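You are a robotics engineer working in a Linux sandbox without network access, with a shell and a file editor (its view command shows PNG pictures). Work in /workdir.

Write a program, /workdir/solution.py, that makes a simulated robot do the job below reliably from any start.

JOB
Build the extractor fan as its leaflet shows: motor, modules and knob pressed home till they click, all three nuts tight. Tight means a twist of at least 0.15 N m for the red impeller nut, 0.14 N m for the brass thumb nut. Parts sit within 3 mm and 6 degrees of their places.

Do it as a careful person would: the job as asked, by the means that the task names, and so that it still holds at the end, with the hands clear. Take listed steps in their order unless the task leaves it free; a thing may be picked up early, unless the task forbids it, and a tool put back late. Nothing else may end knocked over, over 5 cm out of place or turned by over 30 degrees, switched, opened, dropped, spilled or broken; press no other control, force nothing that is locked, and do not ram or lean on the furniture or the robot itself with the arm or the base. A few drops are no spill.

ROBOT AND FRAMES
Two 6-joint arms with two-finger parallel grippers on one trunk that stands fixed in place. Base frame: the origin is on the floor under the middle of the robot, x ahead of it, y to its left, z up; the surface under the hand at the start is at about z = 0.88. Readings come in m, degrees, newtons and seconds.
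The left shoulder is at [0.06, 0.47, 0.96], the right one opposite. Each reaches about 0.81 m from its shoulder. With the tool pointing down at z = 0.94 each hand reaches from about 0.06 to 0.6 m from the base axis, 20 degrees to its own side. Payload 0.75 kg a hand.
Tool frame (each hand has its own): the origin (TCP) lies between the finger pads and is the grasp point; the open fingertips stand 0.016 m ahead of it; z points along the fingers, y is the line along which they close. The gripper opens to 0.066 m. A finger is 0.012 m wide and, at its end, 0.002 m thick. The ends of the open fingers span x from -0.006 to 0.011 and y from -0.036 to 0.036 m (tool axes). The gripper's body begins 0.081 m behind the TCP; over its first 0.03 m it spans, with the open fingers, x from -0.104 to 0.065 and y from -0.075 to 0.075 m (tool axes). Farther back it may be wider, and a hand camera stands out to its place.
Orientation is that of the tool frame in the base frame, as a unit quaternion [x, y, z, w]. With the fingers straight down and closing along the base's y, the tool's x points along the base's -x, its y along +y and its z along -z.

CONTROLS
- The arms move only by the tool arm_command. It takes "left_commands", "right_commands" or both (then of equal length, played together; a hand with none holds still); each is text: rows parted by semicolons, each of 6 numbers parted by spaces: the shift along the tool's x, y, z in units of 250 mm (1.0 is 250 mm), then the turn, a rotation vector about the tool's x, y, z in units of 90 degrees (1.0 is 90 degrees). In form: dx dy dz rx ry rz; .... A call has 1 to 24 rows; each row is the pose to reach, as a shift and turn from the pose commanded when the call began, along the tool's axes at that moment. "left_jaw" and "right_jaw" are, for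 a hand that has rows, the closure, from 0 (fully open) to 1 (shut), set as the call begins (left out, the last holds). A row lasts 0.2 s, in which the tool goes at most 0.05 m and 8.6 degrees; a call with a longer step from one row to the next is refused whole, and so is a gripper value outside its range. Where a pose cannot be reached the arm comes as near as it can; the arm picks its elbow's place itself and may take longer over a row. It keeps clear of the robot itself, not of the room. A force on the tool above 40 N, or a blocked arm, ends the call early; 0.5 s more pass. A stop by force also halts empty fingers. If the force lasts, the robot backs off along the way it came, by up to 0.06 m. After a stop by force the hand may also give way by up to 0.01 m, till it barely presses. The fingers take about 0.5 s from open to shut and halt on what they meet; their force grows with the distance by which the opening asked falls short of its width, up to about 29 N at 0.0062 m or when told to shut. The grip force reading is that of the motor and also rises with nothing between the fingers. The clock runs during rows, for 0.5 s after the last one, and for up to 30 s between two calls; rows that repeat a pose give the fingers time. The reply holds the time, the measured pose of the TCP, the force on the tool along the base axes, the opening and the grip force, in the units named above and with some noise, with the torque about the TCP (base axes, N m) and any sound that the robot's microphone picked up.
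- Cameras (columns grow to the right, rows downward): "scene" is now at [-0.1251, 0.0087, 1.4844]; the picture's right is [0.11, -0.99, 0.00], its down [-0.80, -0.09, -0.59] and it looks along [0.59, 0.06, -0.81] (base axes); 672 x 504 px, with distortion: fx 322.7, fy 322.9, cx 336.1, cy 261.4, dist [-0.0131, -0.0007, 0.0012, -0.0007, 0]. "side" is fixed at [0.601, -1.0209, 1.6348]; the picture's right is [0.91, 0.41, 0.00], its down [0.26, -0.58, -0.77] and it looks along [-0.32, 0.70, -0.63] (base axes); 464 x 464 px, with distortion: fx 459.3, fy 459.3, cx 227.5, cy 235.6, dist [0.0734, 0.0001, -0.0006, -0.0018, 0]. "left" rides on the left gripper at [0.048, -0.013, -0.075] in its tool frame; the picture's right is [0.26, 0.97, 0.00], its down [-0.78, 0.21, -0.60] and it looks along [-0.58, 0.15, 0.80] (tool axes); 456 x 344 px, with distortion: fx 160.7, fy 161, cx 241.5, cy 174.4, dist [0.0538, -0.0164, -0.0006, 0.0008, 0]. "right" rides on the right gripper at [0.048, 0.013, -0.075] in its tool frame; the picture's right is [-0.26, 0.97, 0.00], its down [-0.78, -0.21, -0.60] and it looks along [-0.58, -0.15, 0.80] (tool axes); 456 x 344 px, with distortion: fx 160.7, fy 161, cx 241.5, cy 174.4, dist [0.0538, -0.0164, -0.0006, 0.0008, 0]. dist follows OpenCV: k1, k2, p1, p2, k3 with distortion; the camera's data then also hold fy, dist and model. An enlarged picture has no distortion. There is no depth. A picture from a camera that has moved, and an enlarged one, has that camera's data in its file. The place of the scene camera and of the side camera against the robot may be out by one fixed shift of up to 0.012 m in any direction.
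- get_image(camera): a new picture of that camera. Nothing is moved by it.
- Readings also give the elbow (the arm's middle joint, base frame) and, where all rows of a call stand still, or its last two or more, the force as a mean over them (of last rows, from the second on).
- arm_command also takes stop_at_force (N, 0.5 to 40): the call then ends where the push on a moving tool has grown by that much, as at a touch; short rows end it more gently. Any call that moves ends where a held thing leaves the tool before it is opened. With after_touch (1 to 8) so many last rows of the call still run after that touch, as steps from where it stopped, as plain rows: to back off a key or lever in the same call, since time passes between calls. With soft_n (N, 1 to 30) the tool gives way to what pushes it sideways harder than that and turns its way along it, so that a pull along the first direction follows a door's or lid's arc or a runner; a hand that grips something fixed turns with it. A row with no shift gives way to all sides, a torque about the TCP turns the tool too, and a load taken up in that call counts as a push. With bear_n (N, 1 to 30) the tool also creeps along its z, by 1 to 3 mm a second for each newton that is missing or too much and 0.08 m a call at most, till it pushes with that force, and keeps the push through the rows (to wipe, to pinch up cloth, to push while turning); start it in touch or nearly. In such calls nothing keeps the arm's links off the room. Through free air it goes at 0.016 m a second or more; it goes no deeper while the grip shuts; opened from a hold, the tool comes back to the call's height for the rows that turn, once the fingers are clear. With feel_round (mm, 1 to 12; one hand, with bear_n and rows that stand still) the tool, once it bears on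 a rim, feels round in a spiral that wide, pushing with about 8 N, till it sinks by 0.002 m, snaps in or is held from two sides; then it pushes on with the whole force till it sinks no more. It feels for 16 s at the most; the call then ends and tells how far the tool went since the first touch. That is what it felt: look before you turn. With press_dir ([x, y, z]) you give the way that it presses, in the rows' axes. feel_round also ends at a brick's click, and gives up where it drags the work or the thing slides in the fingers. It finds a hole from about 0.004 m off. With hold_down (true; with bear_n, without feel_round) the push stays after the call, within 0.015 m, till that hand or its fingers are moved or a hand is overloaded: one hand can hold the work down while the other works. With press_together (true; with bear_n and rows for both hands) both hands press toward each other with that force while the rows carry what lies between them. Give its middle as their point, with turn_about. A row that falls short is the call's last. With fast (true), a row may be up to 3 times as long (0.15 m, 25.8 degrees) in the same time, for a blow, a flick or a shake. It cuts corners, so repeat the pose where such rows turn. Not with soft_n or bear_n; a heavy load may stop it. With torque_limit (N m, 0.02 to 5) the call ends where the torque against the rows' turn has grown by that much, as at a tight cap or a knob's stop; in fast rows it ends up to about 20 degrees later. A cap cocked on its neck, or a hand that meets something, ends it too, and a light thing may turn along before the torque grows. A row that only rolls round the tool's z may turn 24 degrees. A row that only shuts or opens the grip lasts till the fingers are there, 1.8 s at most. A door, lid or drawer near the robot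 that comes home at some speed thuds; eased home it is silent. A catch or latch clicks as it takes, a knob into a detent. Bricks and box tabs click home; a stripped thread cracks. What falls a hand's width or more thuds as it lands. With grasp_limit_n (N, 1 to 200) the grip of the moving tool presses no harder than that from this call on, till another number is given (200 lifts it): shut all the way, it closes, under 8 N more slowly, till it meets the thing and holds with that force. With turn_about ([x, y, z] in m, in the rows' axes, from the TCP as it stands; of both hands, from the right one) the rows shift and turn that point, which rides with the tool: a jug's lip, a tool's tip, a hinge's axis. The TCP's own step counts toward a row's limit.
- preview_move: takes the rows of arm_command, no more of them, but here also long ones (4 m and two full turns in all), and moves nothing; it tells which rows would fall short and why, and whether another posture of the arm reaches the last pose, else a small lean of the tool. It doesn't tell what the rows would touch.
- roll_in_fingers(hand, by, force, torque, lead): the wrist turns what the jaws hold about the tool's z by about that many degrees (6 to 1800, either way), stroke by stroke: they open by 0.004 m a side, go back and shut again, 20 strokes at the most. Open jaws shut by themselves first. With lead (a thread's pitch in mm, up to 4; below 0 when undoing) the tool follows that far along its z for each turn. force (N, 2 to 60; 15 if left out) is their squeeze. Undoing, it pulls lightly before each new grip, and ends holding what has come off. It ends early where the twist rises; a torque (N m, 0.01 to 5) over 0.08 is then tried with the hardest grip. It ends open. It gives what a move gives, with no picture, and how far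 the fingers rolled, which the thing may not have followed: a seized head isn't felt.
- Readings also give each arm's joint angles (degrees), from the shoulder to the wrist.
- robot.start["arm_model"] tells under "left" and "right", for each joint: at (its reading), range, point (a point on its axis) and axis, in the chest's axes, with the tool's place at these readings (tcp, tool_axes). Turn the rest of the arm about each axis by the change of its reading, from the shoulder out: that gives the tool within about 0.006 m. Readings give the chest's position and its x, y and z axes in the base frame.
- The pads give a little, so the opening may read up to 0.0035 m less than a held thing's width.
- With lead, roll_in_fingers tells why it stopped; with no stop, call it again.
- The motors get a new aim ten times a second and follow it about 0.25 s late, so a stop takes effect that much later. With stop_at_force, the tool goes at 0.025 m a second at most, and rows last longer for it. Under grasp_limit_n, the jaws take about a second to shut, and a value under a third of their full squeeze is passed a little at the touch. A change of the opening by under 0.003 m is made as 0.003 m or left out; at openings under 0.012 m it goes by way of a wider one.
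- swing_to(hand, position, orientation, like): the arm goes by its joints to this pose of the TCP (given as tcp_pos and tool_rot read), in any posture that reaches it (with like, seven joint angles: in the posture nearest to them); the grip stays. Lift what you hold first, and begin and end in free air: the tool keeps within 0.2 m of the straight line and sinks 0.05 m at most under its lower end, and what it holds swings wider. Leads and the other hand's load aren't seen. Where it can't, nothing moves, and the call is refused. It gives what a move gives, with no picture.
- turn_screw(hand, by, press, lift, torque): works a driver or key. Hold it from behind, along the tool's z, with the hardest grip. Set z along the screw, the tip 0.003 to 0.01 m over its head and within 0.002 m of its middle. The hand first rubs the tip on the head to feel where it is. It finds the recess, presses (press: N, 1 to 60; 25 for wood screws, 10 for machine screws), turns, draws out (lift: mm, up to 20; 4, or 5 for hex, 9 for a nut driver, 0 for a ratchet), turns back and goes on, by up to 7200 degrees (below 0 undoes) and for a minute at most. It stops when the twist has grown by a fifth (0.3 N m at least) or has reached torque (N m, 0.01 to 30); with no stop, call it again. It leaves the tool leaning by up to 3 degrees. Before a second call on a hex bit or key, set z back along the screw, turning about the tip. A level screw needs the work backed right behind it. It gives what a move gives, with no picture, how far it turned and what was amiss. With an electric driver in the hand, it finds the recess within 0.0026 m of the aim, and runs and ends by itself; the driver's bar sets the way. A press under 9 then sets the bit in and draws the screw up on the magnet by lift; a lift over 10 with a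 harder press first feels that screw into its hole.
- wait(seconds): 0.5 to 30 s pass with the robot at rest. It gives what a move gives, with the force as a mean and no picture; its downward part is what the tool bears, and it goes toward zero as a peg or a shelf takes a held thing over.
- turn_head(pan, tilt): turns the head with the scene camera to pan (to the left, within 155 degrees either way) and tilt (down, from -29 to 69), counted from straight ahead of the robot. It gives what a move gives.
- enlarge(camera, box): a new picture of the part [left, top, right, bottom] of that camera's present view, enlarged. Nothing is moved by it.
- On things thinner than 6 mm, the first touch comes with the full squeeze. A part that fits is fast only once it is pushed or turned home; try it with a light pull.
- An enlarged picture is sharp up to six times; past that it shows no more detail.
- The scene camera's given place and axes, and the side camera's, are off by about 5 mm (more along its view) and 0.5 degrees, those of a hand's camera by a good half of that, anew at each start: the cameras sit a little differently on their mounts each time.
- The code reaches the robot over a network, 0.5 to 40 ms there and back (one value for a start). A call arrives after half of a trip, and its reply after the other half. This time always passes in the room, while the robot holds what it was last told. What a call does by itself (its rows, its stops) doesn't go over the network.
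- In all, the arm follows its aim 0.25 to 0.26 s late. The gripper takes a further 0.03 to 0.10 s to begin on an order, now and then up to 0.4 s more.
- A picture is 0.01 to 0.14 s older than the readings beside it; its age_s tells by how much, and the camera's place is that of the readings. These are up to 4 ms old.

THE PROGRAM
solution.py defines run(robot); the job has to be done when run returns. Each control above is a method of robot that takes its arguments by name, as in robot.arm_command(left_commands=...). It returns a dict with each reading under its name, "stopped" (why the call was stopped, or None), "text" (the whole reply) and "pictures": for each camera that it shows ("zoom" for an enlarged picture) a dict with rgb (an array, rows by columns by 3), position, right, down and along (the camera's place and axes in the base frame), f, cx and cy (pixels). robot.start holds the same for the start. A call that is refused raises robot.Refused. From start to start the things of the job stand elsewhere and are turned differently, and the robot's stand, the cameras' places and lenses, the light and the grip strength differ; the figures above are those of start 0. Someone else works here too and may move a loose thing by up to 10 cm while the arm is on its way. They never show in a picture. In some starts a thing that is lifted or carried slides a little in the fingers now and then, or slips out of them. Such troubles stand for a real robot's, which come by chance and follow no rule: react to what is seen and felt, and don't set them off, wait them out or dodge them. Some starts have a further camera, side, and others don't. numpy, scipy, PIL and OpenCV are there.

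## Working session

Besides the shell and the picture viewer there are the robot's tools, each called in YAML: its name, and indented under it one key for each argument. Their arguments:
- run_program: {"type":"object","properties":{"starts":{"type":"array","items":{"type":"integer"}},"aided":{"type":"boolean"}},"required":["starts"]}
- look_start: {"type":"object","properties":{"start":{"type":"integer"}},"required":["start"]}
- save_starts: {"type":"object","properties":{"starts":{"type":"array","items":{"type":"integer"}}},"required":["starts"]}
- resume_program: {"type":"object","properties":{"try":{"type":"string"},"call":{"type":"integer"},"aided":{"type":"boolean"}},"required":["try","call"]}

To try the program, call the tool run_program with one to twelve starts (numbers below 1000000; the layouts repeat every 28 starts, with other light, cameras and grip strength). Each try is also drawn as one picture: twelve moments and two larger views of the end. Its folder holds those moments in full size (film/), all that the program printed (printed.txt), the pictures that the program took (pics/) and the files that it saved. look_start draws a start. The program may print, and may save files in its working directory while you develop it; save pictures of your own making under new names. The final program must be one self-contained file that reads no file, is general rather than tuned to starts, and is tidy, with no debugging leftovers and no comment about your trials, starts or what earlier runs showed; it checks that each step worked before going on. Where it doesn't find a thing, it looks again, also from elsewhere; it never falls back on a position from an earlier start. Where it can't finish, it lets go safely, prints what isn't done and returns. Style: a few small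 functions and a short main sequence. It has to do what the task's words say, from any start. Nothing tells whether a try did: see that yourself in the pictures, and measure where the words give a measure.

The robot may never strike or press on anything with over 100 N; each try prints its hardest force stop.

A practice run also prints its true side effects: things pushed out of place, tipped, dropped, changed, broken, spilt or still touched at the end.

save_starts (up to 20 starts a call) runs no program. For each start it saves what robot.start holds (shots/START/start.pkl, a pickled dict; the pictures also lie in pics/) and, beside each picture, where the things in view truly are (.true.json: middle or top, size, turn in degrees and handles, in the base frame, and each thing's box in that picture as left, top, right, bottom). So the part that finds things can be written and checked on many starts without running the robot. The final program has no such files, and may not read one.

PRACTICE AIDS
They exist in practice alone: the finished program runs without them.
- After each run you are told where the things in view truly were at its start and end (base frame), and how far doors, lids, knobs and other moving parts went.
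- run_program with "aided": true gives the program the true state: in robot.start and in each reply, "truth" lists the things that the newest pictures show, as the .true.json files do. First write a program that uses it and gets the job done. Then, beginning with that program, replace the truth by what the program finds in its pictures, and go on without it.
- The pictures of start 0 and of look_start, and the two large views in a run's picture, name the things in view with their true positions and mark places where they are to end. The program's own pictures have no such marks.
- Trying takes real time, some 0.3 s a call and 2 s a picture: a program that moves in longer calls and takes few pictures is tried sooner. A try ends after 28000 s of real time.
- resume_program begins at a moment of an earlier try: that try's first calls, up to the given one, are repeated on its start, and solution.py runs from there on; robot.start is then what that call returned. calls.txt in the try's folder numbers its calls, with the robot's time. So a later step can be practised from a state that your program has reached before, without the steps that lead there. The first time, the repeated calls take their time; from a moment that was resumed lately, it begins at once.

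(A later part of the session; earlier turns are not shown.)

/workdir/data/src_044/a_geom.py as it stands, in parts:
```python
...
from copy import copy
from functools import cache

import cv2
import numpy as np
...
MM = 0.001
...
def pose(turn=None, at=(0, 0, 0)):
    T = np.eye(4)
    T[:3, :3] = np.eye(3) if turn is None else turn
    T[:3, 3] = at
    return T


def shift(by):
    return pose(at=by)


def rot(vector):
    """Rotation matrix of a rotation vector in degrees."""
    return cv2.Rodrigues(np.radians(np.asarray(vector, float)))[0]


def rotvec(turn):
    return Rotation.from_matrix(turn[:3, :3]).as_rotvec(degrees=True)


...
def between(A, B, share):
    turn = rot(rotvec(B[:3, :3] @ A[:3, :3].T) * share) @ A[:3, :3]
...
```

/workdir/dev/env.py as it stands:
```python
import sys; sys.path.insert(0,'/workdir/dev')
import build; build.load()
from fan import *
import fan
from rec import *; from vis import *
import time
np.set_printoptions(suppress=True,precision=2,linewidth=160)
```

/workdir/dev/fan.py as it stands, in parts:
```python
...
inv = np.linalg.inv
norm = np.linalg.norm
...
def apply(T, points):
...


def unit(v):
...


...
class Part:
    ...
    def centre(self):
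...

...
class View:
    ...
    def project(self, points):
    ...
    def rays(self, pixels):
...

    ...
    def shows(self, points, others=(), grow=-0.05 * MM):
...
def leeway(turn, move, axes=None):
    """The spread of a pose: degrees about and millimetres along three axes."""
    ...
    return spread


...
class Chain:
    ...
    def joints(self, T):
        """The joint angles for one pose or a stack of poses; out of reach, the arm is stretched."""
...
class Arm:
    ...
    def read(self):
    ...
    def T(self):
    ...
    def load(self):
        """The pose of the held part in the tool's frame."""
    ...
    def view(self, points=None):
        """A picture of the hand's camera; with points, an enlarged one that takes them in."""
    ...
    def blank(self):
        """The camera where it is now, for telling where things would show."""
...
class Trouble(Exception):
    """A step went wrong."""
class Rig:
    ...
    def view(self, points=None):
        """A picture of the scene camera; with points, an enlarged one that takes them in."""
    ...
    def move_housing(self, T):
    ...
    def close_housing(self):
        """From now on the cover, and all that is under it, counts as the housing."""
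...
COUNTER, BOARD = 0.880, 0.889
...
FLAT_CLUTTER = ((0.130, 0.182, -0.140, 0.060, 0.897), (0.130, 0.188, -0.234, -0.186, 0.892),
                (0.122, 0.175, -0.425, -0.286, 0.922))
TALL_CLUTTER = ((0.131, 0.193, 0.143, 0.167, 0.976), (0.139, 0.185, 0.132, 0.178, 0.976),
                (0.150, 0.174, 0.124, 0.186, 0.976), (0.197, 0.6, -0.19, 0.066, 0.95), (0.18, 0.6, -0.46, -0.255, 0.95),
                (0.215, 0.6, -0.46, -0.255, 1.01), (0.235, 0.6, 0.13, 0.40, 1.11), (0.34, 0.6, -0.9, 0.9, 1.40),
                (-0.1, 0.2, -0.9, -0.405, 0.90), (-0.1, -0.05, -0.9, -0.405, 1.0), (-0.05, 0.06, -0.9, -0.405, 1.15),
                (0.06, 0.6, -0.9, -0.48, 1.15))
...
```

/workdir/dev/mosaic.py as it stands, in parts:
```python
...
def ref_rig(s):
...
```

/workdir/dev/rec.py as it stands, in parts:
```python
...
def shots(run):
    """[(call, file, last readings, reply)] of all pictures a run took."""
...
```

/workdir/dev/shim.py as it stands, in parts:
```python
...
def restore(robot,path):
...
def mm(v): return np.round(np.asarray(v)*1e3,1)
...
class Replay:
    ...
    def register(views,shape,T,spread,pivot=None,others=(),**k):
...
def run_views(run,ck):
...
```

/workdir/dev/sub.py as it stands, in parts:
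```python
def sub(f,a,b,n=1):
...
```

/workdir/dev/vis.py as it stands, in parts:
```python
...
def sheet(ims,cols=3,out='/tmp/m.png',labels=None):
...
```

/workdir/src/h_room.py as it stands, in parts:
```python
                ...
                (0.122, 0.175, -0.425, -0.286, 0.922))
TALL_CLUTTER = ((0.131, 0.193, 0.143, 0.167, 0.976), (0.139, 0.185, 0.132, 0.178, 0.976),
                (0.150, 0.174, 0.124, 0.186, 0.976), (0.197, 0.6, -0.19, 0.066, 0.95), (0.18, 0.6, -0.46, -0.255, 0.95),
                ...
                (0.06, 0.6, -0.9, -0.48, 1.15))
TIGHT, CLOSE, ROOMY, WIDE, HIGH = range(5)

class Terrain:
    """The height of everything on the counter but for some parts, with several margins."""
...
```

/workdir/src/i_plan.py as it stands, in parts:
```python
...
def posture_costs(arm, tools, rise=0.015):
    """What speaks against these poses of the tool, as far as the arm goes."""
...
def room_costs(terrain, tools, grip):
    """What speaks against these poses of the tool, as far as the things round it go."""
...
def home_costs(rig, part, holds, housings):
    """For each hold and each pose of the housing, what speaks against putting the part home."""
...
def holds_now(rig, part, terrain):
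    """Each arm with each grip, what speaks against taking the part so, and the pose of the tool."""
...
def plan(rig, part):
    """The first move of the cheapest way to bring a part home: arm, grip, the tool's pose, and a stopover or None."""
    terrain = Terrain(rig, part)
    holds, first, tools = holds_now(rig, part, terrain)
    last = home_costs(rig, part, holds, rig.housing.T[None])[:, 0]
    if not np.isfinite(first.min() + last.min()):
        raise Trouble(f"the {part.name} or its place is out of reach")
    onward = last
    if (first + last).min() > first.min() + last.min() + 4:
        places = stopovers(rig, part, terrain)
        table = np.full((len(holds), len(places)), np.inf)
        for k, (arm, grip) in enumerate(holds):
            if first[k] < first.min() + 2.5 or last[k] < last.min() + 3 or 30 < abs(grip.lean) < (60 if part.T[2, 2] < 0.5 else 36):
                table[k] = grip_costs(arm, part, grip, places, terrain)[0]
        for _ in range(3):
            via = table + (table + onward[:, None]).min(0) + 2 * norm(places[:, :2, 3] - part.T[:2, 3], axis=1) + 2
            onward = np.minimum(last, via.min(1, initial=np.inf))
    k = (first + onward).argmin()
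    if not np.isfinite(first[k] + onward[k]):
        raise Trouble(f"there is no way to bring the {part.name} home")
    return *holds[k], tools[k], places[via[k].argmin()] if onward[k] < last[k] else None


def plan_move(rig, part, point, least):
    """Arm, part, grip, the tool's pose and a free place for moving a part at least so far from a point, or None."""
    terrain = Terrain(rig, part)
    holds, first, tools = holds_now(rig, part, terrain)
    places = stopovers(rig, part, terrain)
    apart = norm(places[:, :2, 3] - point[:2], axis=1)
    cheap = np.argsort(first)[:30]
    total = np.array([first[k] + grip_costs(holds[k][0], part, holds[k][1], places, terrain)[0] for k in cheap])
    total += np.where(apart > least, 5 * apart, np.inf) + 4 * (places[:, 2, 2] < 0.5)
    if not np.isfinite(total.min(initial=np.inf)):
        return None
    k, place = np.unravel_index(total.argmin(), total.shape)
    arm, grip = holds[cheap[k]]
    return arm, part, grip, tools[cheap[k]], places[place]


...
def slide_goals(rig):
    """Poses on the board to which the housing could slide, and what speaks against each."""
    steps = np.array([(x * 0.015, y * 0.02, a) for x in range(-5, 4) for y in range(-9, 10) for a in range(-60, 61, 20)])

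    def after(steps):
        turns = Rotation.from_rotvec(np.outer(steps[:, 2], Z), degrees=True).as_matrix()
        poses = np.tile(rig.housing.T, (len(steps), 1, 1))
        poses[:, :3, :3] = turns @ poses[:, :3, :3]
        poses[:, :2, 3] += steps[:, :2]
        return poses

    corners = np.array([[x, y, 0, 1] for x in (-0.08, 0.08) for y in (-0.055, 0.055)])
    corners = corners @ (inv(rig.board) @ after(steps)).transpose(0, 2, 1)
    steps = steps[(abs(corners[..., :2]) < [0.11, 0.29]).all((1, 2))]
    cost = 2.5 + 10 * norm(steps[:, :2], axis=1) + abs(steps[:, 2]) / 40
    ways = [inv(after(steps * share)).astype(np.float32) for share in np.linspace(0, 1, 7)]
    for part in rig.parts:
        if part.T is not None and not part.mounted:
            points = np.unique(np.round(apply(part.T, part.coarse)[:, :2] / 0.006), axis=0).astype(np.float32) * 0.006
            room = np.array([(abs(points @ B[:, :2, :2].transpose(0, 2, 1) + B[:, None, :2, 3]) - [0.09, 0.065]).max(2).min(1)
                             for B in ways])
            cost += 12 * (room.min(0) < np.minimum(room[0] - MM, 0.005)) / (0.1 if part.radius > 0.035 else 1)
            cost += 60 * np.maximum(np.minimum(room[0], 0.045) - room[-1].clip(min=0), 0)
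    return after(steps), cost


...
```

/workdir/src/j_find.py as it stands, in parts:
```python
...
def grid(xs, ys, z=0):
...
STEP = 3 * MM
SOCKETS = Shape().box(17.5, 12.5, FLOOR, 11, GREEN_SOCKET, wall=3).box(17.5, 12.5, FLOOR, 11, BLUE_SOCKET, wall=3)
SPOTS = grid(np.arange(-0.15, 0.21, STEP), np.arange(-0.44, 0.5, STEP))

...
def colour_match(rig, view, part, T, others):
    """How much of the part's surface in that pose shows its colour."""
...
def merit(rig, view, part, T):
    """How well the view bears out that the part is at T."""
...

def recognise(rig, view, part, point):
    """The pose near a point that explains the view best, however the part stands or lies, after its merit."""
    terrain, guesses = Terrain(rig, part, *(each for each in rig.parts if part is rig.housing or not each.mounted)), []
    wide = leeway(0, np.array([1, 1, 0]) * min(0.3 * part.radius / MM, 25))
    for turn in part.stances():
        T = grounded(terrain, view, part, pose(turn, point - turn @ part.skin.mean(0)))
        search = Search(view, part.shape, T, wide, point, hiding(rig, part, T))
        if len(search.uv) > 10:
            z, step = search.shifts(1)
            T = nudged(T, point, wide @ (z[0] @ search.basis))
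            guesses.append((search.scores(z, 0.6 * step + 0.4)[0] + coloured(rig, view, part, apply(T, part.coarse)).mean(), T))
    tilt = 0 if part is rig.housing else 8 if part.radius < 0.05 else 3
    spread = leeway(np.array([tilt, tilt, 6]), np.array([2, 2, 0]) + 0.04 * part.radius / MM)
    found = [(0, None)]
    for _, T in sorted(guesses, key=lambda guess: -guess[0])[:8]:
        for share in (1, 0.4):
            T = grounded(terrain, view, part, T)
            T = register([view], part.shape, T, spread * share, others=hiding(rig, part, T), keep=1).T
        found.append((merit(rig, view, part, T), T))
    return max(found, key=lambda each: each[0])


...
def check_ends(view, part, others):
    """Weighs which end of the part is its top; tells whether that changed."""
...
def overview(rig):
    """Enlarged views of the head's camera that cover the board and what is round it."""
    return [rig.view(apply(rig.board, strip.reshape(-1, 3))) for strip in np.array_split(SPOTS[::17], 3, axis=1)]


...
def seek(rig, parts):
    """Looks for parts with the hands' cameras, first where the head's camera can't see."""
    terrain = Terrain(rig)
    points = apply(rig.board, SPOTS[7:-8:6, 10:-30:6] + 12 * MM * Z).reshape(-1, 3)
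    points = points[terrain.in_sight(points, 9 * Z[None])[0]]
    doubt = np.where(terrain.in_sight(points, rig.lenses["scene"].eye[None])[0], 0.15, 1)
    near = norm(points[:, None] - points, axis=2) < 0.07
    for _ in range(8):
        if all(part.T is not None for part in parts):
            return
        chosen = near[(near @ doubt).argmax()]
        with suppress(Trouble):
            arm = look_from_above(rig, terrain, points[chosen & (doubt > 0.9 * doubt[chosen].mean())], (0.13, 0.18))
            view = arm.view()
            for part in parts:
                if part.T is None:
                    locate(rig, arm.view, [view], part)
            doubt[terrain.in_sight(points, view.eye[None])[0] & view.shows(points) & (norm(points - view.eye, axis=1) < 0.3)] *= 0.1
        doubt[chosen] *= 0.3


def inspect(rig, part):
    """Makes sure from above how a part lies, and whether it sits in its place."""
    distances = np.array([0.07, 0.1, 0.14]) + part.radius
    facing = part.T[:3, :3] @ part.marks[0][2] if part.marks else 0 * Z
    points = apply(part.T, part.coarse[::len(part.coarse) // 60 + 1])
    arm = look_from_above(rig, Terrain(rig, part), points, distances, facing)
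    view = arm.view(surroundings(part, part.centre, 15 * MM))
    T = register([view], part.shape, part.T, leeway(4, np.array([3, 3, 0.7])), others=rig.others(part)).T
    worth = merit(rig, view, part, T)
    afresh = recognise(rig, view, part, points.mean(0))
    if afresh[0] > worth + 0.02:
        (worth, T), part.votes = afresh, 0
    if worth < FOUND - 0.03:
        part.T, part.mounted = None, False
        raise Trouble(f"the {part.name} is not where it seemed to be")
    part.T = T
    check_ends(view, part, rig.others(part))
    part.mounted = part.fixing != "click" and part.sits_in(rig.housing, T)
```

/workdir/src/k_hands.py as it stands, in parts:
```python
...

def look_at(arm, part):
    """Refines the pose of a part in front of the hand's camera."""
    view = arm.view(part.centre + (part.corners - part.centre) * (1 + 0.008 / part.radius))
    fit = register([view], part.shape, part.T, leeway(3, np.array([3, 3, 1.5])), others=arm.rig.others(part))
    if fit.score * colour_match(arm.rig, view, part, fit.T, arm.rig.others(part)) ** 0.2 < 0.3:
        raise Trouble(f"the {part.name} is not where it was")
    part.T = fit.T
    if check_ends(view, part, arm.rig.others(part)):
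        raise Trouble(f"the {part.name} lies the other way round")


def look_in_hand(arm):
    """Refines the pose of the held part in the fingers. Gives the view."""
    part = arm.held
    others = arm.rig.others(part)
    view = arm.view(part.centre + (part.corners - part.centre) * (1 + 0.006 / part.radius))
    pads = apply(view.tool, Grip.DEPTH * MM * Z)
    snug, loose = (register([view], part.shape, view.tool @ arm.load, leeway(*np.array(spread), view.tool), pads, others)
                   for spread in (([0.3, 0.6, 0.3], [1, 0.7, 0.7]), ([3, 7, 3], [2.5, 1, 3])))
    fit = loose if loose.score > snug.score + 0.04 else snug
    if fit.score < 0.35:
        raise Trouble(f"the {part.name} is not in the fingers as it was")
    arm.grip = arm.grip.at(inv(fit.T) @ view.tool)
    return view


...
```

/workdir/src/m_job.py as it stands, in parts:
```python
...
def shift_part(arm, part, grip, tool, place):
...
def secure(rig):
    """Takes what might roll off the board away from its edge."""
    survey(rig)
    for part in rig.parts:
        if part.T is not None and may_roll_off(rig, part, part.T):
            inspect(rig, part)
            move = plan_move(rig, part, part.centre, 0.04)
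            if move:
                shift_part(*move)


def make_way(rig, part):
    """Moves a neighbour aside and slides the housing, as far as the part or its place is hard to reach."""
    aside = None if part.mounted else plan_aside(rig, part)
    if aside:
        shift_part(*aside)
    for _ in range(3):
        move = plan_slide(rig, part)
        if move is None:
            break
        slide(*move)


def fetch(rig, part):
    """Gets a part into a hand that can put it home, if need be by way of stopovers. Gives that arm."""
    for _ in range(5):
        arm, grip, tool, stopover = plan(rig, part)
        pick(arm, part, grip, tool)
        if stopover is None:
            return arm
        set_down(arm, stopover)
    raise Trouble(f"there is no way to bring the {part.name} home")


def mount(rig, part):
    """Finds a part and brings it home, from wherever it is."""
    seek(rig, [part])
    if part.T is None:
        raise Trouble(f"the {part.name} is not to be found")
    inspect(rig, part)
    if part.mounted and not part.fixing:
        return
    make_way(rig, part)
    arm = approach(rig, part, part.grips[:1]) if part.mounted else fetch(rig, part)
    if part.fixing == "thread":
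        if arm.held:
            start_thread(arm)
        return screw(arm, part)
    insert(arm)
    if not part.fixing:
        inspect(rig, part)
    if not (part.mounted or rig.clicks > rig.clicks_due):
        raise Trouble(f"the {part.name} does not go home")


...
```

```bash
cd /workdir && mkdir -p data/cks && for s in 14 15 16 17 18 19 20; do cp $(ls runs/045_start$s/ck_*.pkl | head -1) data/cks/ready$s.pkl; done; cp runs/045_start20/ck_0243.pkl data/cks/imp20.pkl; cat > /tmp/t.py <<'E'
exec(open('/workdir/dev/env.py').read())
import shim,glob,pickle
# hand views that show the gap between the appliances
C=[]
for run in ['045_start20','045_start15','044_start13','045_start14','044_start11','045_start19','045_start18']:
    ck=sorted(glob.glob(f'/workdir/runs/{run}/ck_*'))[-1]
    rig,V=shim.run_views(run,ck[14:]);P=apply(rig.board,np.array([[0.2,-0.22,0.02]]))
    sh={n:kw for n,f,l,r,kw in shots(f'/workdir/runs/{run}')}
    for n,mk in V.items():
        if 'box' in sh[n] and sh[n]['box'][2]-sh[n]['box'][0]<300: continue
        v=mk()
        if v.shows(P+np.array([[0,0,0],[.05,0,0],[0,.05,0],[0,-.05,0]])).all(): C.append((run,n,apply(inv(rig.board),v.eye),v,rig.board))
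print(len(C))
pick=[]
for want in ([0.15,-0.22,0.2],[0.1,-0.05,0.12],[0.05,-0.35,0.12],[0.0,-0.2,0.1]):
    c=min(C,key=lambda c:norm(c[2]-want));print(c[:3]);pick.append(c)
pickle.dump(pick,open('/workdir/data/gapviews.pkl','wb'))
E
python /tmp/t.py; cat > dev/gap.py <<'E'
exec(open('/workdir/dev/mosaic.py').read())
import shim
pick=pickle.load(open('/workdir/data/gapviews.pkl','rb'))
rig=ref_rig(39);v=rig.view(apply(rig.board,np.array([[0.12,-0.4,0],[0.33,-0.05,0.1]])))
ims=[]
for v,B in [(c[3],c[4]) for c in pick[:3]]+[(v,rig.board)]:
    k=3 if v.size[0]<500 else 1
    im=cv2.resize(np.clip(v.src['rgb']*1.2,0,255).astype(np.uint8),None,fx=k,fy=k,interpolation=cv2.INTER_CUBIC)
    for x0,x1,y0,y1,top in TALL_CLUTTER+FLAT_CLUTTER:
        if x0<0.1 or x0>0.33 or y0>0.1: continue
        x1=min(x1,0.34)
        c=np.array([[x,y,z-BOARD] for z in(COUNTER,top) for x,y in((x0,y0),(x1,y0),(x1,y1),(x0,y1))])
        for i,j in[(0,1),(2,3),(3,0),(4,5),(6,7),(7,4),(0,4),(3,7)]:
            uv=(v.project(apply(B,np.linspace(c[i],c[j],12)))+.5)*k
            cv2.polylines(im,[uv.astype(np.int32)],False,(255,0,0) if top>.9 else (0,255,0),1,cv2.LINE_AA)
    u=(v.project(apply(B,np.array([0.22,-0.22,0.02])))*k).astype(int);u=np.clip(u-[300,220],0,np.array(im.shape[1::-1])-[600,440])
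    ims.append(im[u[1]:u[1]+440,u[0]:u[0]+600])
sheet(ims,2)
E
python dev/gap.py
```

```text
56
('045_start15', 404, array([ 0.14, -0.22,  0.22]))
('045_start14', 585, array([-0.01, -0.16,  0.12]))
('044_start13', 312, array([ 0.05, -0.3 ,  0.22]))
('045_start14', 585, array([-0.01, -0.16,  0.12]))
```

View /tmp/m.png

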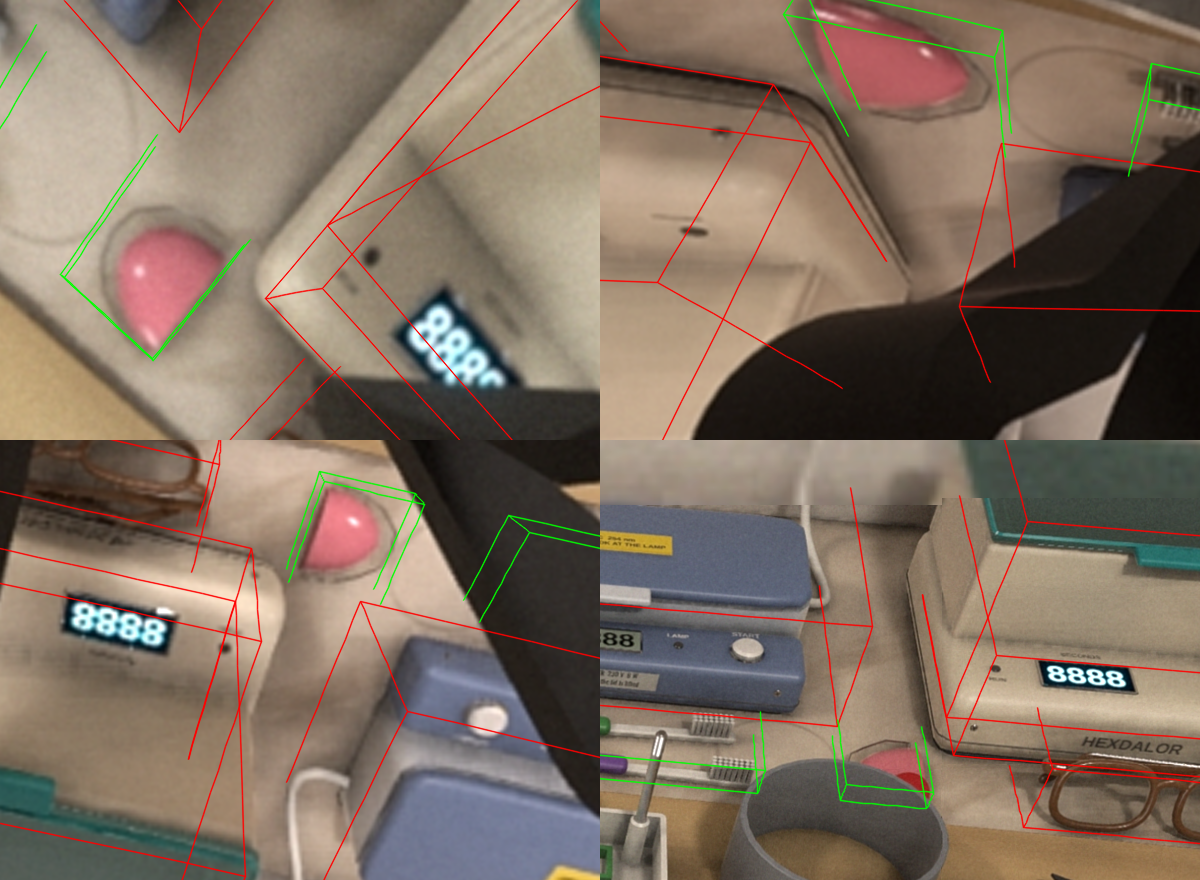

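```bash
cd /workdir && cat > /tmp/t.py <<'E'
exec(open('/workdir/dev/gap.py').read().split('ims=[]')[0])
VS=[(c[3],c[4]) for c in pick[:3]]+[(v,rig.board)]
def ray(p):
    i=(p[0]>=600)+2*(p[1]>=440);v,B=VS[i];k=3 if v.size[0]<500 else 1
    u=(v.project(apply(B,np.array([0.22,-0.22,0.02])))*k).astype(int);u=np.clip(u-[300,220],0,v.size*k-[600,440])
    uv=(np.array(p)%[600,440]+u)/k-.5;return apply(inv(B),v.eye),unit(v.rays(uv)[0]@B[:3,:3])
def tri(*ps):
    R=[ray(p) for p in ps];A=sum(np.eye(3)-np.outer(d,d) for e,d in R);b=sum((np.eye(3)-np.outer(d,d))@e for e,d in R);x=np.linalg.solve(A,b)
    return ((x+BOARD*Z)*1e3).round(),[round(norm(np.cross(x-e,d))*1e3,1) for e,d in R]
def gr(p): e,d=ray(p);return ((e+d*(-0.009-e[2])/d[2])*1e3).round()
print('lamp',*tri((372,257),(694,231),(224,648),(995,668)))
print('lid',*tri((254,858),(968,530)));print('start',*tri((487,718),(747,649)));print('st lid',*tri((402,775),(808,598)))
print('tank foot',*tri((398,172),(245,705),(958,638)));print('st foot',gr((415,637)),gr((797,711)),gr((135,42)));print('cl foot',gr((830,112)),gr((920,690)),gr((700,70)),gr((1000,760)))
print('cord',*tri((297,790),(828,595)))
E
python /tmp/t.py | sed 's/np.float64//g'
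```

```text
lamp [ 204. -265.  927.] [(0.8), (1.5), (3.3), (1.2)]
lid [ 256. -240.  979.] [(0.5), (0.5)]
start [ 220. -130.  914.] [(2.0), (2.0)]
st lid [ 254. -164.  929.] [(1.1), (1.1)]
tank foot [ 222. -249.  934.] [(4.3), (5.3), (4.7)]
st foot [ 211. -155.   -9.] [ 208. -167.   -9.] [ 205. -162.   -9.]
cl foot [ 192. -243.   -9.] [ 239. -242.   -9.] [ 179. -272.   -9.] [ 179. -281.   -9.]
cord [ 321. -191.  892.] [(4.8), (4.8)]
```

```bash
cd /workdir && cat > /tmp/e.py <<'E'
exec(open('/workdir/dev/sub.py').read())
between('src/h_room.py',"TALL_CLUTTER =","TIGHT, CLOSE",'''MUG = ((0.131, 0.193, 0.143, 0.167, 0.976), (0.139, 0.185, 0.132, 0.178, 0.976), (0.150, 0.174, 0.124, 0.186, 0.976))
STERILISER = ((0.202, 0.6, -0.17, 0.066, 0.922), (0.238, 0.6, -0.17, 0.066, 0.945), (0.285, 0.6, -0.195, 0, 0.91))
CLEANER = ((0.178, 0.6, -0.46, -0.241, 0.932), (0.185, 0.6, -0.46, -0.33, 0.95), (0.22, 0.6, -0.46, -0.239, 1.0))
LEAFLET = ((-0.1, 0.2, -0.9, -0.405, 0.90), (-0.1, -0.05, -0.9, -0.405, 1.0), (-0.05, 0.06, -0.9, -0.405, 1.15),
           (0.06, 0.6, -0.9, -0.48, 1.15))
TALL_CLUTTER = (*MUG, *STERILISER, *CLEANER, *LEAFLET, (0.235, 0.6, 0.13, 0.40, 1.11), (0.34, 0.6, -0.9, 0.9, 1.40))
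''')
# --- looking at a hidden part
between('src/k_hands.py',"def look_at(","def look_in_hand",'''def look_at(arm, part):
    """Refines the pose of a part in front of the hand's camera, unless another one hides it."""
    rig, others = arm.rig, arm.rig.others(part)
    if arm.blank().shows(apply(part.T, part.coarse), others).mean() < 0.35:
        return
    view = arm.view(part.centre + (part.corners - part.centre) * (1 + 0.008 / part.radius))
    fit = register([view], part.shape, part.T, leeway(3, np.array([3, 3, 1.5])), others=others)
    if fit.score < 0.36 or colour_match(rig, view, part, fit.T, others) < 0.015:
        raise Trouble(f"the {part.name} is not where it was")
    part.T = fit.T
    if check_ends(view, part, others):
        raise Trouble(f"the {part.name} lies the other way round")


''')
# --- a part in its place
sub('src/j_find.py','''def recognise(rig, view, part, point):
    """The pose near a point that explains the view best, however the part stands or lies, after its merit."""
''','''def seated(rig, view, part, point):
    """If the point is near the part's place in the housing, the poses there that fit the view."""
    home = None if part is rig.housing else rig.housing.T @ part.home
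    if home is None or norm(np.cross(unit(point - view.eye), apply(home, part.middle) - point)) > 0.025:
        return []
    spread = leeway(np.array([1, 1, 6]), np.array([3, 3, 0.7]))
    return [register([view], part.shape, home @ pose(rot(Z * spin)), spread, others=rig.others(part), keep=1).T
            for spin in (range(0, 51, 10) if part.name == "impeller" else [0])]


def recognise(rig, view, part, point):
    """The pose near a point that explains the view best, however the part stands or lies, after its merit."""
''')
sub('src/j_find.py',"    found = [(0, None)]\n","    found = seated(rig, view, part, point)\n")
sub('src/j_find.py',"""        found.append((merit(rig, view, part, T), T))
    return max(found, key=lambda each: each[0])
""","""        found.append(T)
    return max(((merit(rig, view, part, T), T) for T in found), key=lambda each: each[0], default=(0, None))
""")
sub('src/j_find.py',"SPOTS = grid(np.arange(-0.15, 0.21, STEP)","SPOTS = grid(np.arange(-0.15, 0.3, STEP)")
sub('src/j_find.py',"SPOTS[7:-8:6, 10:-30:6]","SPOTS[7:-38:6, 10:-30:6]")
sub('src/j_find.py',"np.array_split(SPOTS[::17], 3, axis=1)","np.array_split(SPOTS[::21], 3, axis=1)")
sub('src/m_job.py',"""    if part.T is None:
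        raise Trouble(f"the {part.name} is not to be found")
    inspect""","""    if part.T is None:
        part.T = rig.housing.T @ part.home
    inspect""")
sub('src/j_find.py','''f"the {part.name} is not where it seemed to be"''','''f"the {part.name} is not to be seen"''')
# --- planning
sub('src/i_plan.py','''    """The first move of the cheapest way to bring a part home: arm, grip, the tool's pose, and a stopover or None."""''',
'''    """The first move of the cheapest way to bring a part home, if any: arm, grip, the tool's pose, and a stopover or None."""''')
sub('src/i_plan.py','''        raise Trouble(f"the {part.name} or its place is out of reach")''','''        return None''')
sub('src/i_plan.py','''        raise Trouble(f"there is no way to bring the {part.name} home")''','''        return None''')
sub('src/m_job.py','''        arm, grip, tool, stopover = plan(rig, part)
''','''        move = plan(rig, part)
        if move is None:
            break
        arm, grip, tool, stopover = move
''')
sub('src/i_plan.py','''    """Poses on the board to which the housing could slide, and what speaks against each."""''','''    """Poses on the board to which the housing could slide, what speaks against each, and which parts are in its way."""''')
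between('src/i_plan.py',"    for part in rig.parts:\n        if part.T is not None and not part.mounted:\n            points","zzzz" and None,'''    in_way = np.zeros((len(steps), len(rig.parts)), bool)
    for k, part in enumerate(rig.parts):
        if part.T is not None and not part.mounted:
            points = np.unique(np.round(apply(part.T, part.coarse)[:, :2] / 0.006), axis=0).astype(np.float32) * 0.006
            room = np.array([(abs(points @ B[:, :2, :2].transpose(0, 2, 1) + B[:, None, :2, 3]) - [0.09, 0.065]).max(2).min(1)
                             for B in ways])
            in_way[:, k] = room.min(0) < np.minimum(room[0] - MM, 0.005)
            crowding = 60 * np.maximum(np.minimum(room[0], 0.045) - room[-1].clip(min=0), 0)
            cost += np.where(in_way[:, k], 7 + 100 * part.radius, crowding)
    return after(steps), cost, in_way


def taking_costs(rig, part, handover, *left_out):
    """Roughly, what speaks against getting a part into each hold, by way of a stopover or, at that price, the other hand."""
    holds, first, _ = holds_now(rig, part, Terrain(rig, part, *left_out))
    if part.mounted:
        return holds, np.zeros((len(holds), 1))
    for arm in rig.arms:
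        own = np.array([hold[0] is arm for hold in holds])
        first[own] = np.minimum(first[own], first[own].min() + 4)
    return holds, np.minimum(first, first.min() + handover)[:, None]


def plan_slide(rig, part):
    """Arm, grip, goal and the parts in the way for sliding the housing, if that makes the part or its place easier to reach."""
    handover = 7 if part.mounted or plan(rig, part) else 60
    holds, first = taking_costs(rig, part, handover)
    staying = (first + home_costs(rig, part, holds, rig.housing.T[None])).min()
    if staying < 9:
        return None
    goals, cost, in_way = slide_goals(rig)
    apart = norm(goals[:, :2, 3] - part.centre[:2], axis=1) - norm(rig.housing.T[:2, 3] - part.centre[:2])
    first = np.where(apart > 0.05, taking_costs(rig, part, handover, rig.housing, *rig.mounted)[1], first)
    cost += (first + home_costs(rig, part, holds, goals)).min(0)
    goals, in_way, cost = (each[cost < staying - 1] for each in (goals, in_way, cost))
    grips = np.array([grip.T for grip in rig.housing.grips])
    room = room_costs(Terrain(rig), rig.housing.T @ grips, rig.housing.grips[0])
    total = np.array([cost[:, None] + room + (posture_costs(arm, rig.housing.T @ grips)
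                                              + posture_costs(arm, goals[:, None] @ grips)) / 2 for arm in rig.arms])
    if not total.min(initial=np.inf) < staying:
        return None
    side, goal, grip = np.unravel_index(total.argmin(), total.shape)
    return rig.arms[side], rig.housing.grips[grip], goals[goal], list(compress(rig.parts, in_way[goal]))


''')
sub('src/a_geom.py',"from functools import cache\n","from functools import cache\nfrom itertools import compress\n")
between('src/m_job.py',"    for _ in range(3):\n        move = plan_slide","def fetch",'''    for _ in range(5):
        move = plan_slide(rig, part)
        if move is None:
            break
        arm, grip, goal, in_way = move
        aside = next(filter(None, (plan_move(rig, other, goal[:3, 3], 0.125 + other.radius) for other in in_way)), None)
        if aside:
            shift_part(*aside)
        else:
            slide(arm, grip, goal)


''')
E
python /tmp/e.py; cat > dev/simplan.py <<'E'
"offline plan of the whole job: mosaic starts (28..41) or checkpoints data/cks/readyNN.pkl"
import sys;exec(open('/workdir/dev/mosaic.py').read())
import shim
MISSING={20:{'red nut':(0.737,-0.195,0.88)}}
def load_rig(s):
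    if not os.path.exists(f'/workdir/data/cks/ready{s}.pkl'): return ref_rig(s)
    os.system(f'cp /workdir/data/cks/ready{s}.pkl /tmp/ck_0000_{s}.pkl')
    class R: start=None
    reply=pickle.load(open(f'/tmp/ck_0000_{s}.pkl','rb')).reply;rig=shim.restore(R,f'/tmp/ck_0000_{s}.pkl');rig.reply=reply
    for p in rig.parts:
        if p.name in MISSING.get(s,{}): p.T=shift(MISSING[s][p.name])
    return rig
out=[]
def slide(arm,grip,goal):
    rig=arm.rig;out.append('[%s %s %d]'%(arm.side[0],mm((goal-rig.housing.T)[:2,3]).astype(int),rotvec(goal@inv(rig.housing.T))[2].round()));rig.move_housing(goal)
def pick(arm,part,grip,tool):
    c=room_costs(Terrain(arm.rig,part),tool[None],grip)[0];e=arm.chain.joints(tool)[2]
    out.append(('{%s}'%part.name[:4] if part is not p else '')+'%s%d%s%s'%(arm.side[0],grip.lean,'!' if c>4 else '','e%d'%e if e<45 else ''));arm.part=part
def set_down(arm,T): arm.part.T=T
fan.slide,fan.pick,fan.set_down,fan.survey,fan.inspect=slide,pick,set_down,lambda *a:0,lambda *a:0
if __name__=='__main__':
  for s in map(int,sys.argv[1:]):
    rig=load_rig(s);out.clear();t0=time.time();p=None;fan.secure(rig)
    for p in rig.parts:
        if p.T is None: out.append('| '+p.name[:4]+'?');continue
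        out.append('| '+p.name[:4]+('_' if p.T[2,2]<.5 else '')+':')
        for k in range(2):
            try:
                fan.make_way(rig,p);arm=fan.fetch(rig,p);out.append('%.2f'%norm(((rig.housing.T@p.home)[:3,3]-arm.chain.shoulder)[:2]));break
            except Trouble as e:
                holds,first,_=holds_now(rig,p,Terrain(rig,p));out.append('FAIL first %.1f last %.1f'%(first.min(),home_costs(rig,p,holds,rig.housing.T[None]).min()))
        p.mounted=p.done=True;p.T=rig.housing.T@p.home
        if p.name=='cover': rig.close_housing()
    print(s,'%.0fs'%(time.time()-t0),' '.join(' '.join(out).split()),flush=True)
E
bash dev/two.sh dev/simplan.py "16 20" "17 15"
```

```text
16 32s | duct: [l [-60 -20] 0] r-34 0.66 | moto_: l34 l0 0.53 | impe: r-34 0.66 | red : r-12 l-24 l0 0.53 | humi_: l90 l34 l-24 0.62 | capa_: l34! l-12 0.57 | time: l-24 0.60 | cove: l-12 0.55 | bras: [l [ 30 -80] -60] r0 0.50 | bras: {knob}r24 [r [ -45 -120] 60] r0 0.49 | knob: r0 0.43
20 57s | duct: r34 0.67 | moto: r-54 l-12 0.60 | impe: [r [ 0 -160] 0] r12 0.55 | red : FAIL first inf last inf FAIL first inf last inf | humi_: r-102 r54 r0 0.54 | capa_: l40 r-12 0.47 | time: l-24 r-12 0.50 | cove: l12 r24 0.54 | bras: [r [ 0 -40] -20] r-24 r0 0.49 | bras: [r [-15 -20] 20] r0 0.50 | knob: [r [-30 140] 0] r-24! 0.51
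17 63s | duct: [r [-15 -20] 40] r34 0.67 | moto_: l46 l-12 0.55 | impe: r-12 l-34 0.55 | red : {humi}l102 [r [ 0 -160] 40] r0 0.53 | humi_: l40 r-24 0.61 | capa_: l-54 r-12 0.56 | time: l-12 r-24 0.59 | cove: l-12 r-24 0.55 | bras: [r [ 0 180] 60] r-24 l34! l0 0.52 | bras: [r [ 0 -160] -20] r24 r0 0.48 | knob: r24 0.62
15 63s | duct: r24 0.64 | moto: l-40 l-12 0.56 | impe: r-34 0.64 | red : [r [ 0 -180] 0] r0 0.51 | humi_: r90 r46 r-12 0.49 | capa_: l-90 l-40 r0 0.42 | time: l-12 r-12 0.45 | cove: l-12 r-12 0.49 | bras: r24! r0 0.49 | bras: r0 0.51 | knob_: FAIL first inf last 1.1 FAIL first inf last 1.1
```

```bash
cd /workdir && wc -l src/*.py && ls runs | tail -20 && cat solution.py
```

```text
    77 src/a_geom.py
   154 src/b_shape.py
   245 src/c_parts.py
   220 src/d_view.py
    68 src/e_kin.py
   161 src/f_arm.py
   111 src/g_rig.py
   148 src/h_room.py
   208 src/i_plan.py
   291 src/j_find.py
   241 src/k_hands.py
   114 src/l_nuts.py
   146 src/m_job.py
  2184 total
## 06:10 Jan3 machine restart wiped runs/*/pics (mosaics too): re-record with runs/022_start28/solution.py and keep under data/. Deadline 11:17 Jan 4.
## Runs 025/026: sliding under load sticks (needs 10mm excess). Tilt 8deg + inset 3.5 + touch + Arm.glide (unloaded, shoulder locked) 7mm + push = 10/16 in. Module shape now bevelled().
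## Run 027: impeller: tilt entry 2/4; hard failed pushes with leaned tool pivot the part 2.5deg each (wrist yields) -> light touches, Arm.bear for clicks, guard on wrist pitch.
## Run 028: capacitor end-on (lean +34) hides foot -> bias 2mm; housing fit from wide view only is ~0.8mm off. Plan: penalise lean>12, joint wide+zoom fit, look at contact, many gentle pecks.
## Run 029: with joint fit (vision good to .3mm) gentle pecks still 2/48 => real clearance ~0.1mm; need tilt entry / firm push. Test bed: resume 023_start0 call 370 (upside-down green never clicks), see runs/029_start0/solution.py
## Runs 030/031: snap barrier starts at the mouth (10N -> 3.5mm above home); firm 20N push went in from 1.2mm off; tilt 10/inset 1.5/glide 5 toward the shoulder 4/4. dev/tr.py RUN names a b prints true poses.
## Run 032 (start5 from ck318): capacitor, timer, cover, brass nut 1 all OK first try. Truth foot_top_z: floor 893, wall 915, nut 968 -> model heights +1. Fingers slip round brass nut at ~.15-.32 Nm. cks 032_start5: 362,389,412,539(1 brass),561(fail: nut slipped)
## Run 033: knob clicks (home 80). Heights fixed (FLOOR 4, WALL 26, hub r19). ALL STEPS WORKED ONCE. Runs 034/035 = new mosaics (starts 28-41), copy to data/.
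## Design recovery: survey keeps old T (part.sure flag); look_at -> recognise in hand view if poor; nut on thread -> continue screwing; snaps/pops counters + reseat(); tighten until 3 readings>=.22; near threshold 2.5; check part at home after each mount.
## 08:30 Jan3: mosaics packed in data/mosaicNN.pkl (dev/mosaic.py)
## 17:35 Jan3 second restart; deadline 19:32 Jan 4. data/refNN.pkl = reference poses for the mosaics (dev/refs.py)
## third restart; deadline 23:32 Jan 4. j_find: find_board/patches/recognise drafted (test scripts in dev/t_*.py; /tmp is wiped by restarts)
## 21:40 Jan3: detection works on mosaics (dev/det.sh); survey/seek/inspect/persist/run written, untested on robot
## run 037 fail = colour discount in housing (fixed). dev/replay.py RUN_START upto [ck] replays offline
## run 038 (aided 1,5,9,12): 5 and 12 complete (1200 s robot); 1: red nut vote flips; 9: closed housing lost after brass 2
## run 039 (aided 0,2,3,4,6,7,8,10): 7/8 built; start 2 fails at red nut (force stops, left arm r=.54)
## runs 040-043: popped motor re-latches only if hand touches motor or GRIPS the nut (lift 4mm, press); fingertip press on nut passes barrier w/o latch; press_on_top on motor itself OK. Friction force reading: elbow 40-50:38N, 50-60:34, 60-70:28 (false 40N stops pull latched parts out)
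## run 044 (aided 1,2,9,11,13,30,37,39): 7/8; 13: motor lost off counter
## lying motor/capacitor roll 8/3 mm at the first grip of the run -> secure parts near the edge first
## added secure(), bear(2) for red nut, dev leftovers removed from src (shim.Last)
## run 045 (unaided wrapper 14-20,69): 4/8 (14,18,19,69 ok); 15 impeller mounted but not recognised; 16,17 no plan for ring; 20 red nut far behind clutter (0.737,-0.195)
040_start2
041_start2
042_start2
043_start0
044_start1
044_start11
044_start13
044_start2
044_start30
044_start37
044_start39
044_start9
045_start14
045_start15
045_start16
045_start17
045_start18
045_start19
045_start20
045_start69
exec(open('/workdir/dev/env.py').read())
import shim
def run(robot): shim.whole(robot)
```

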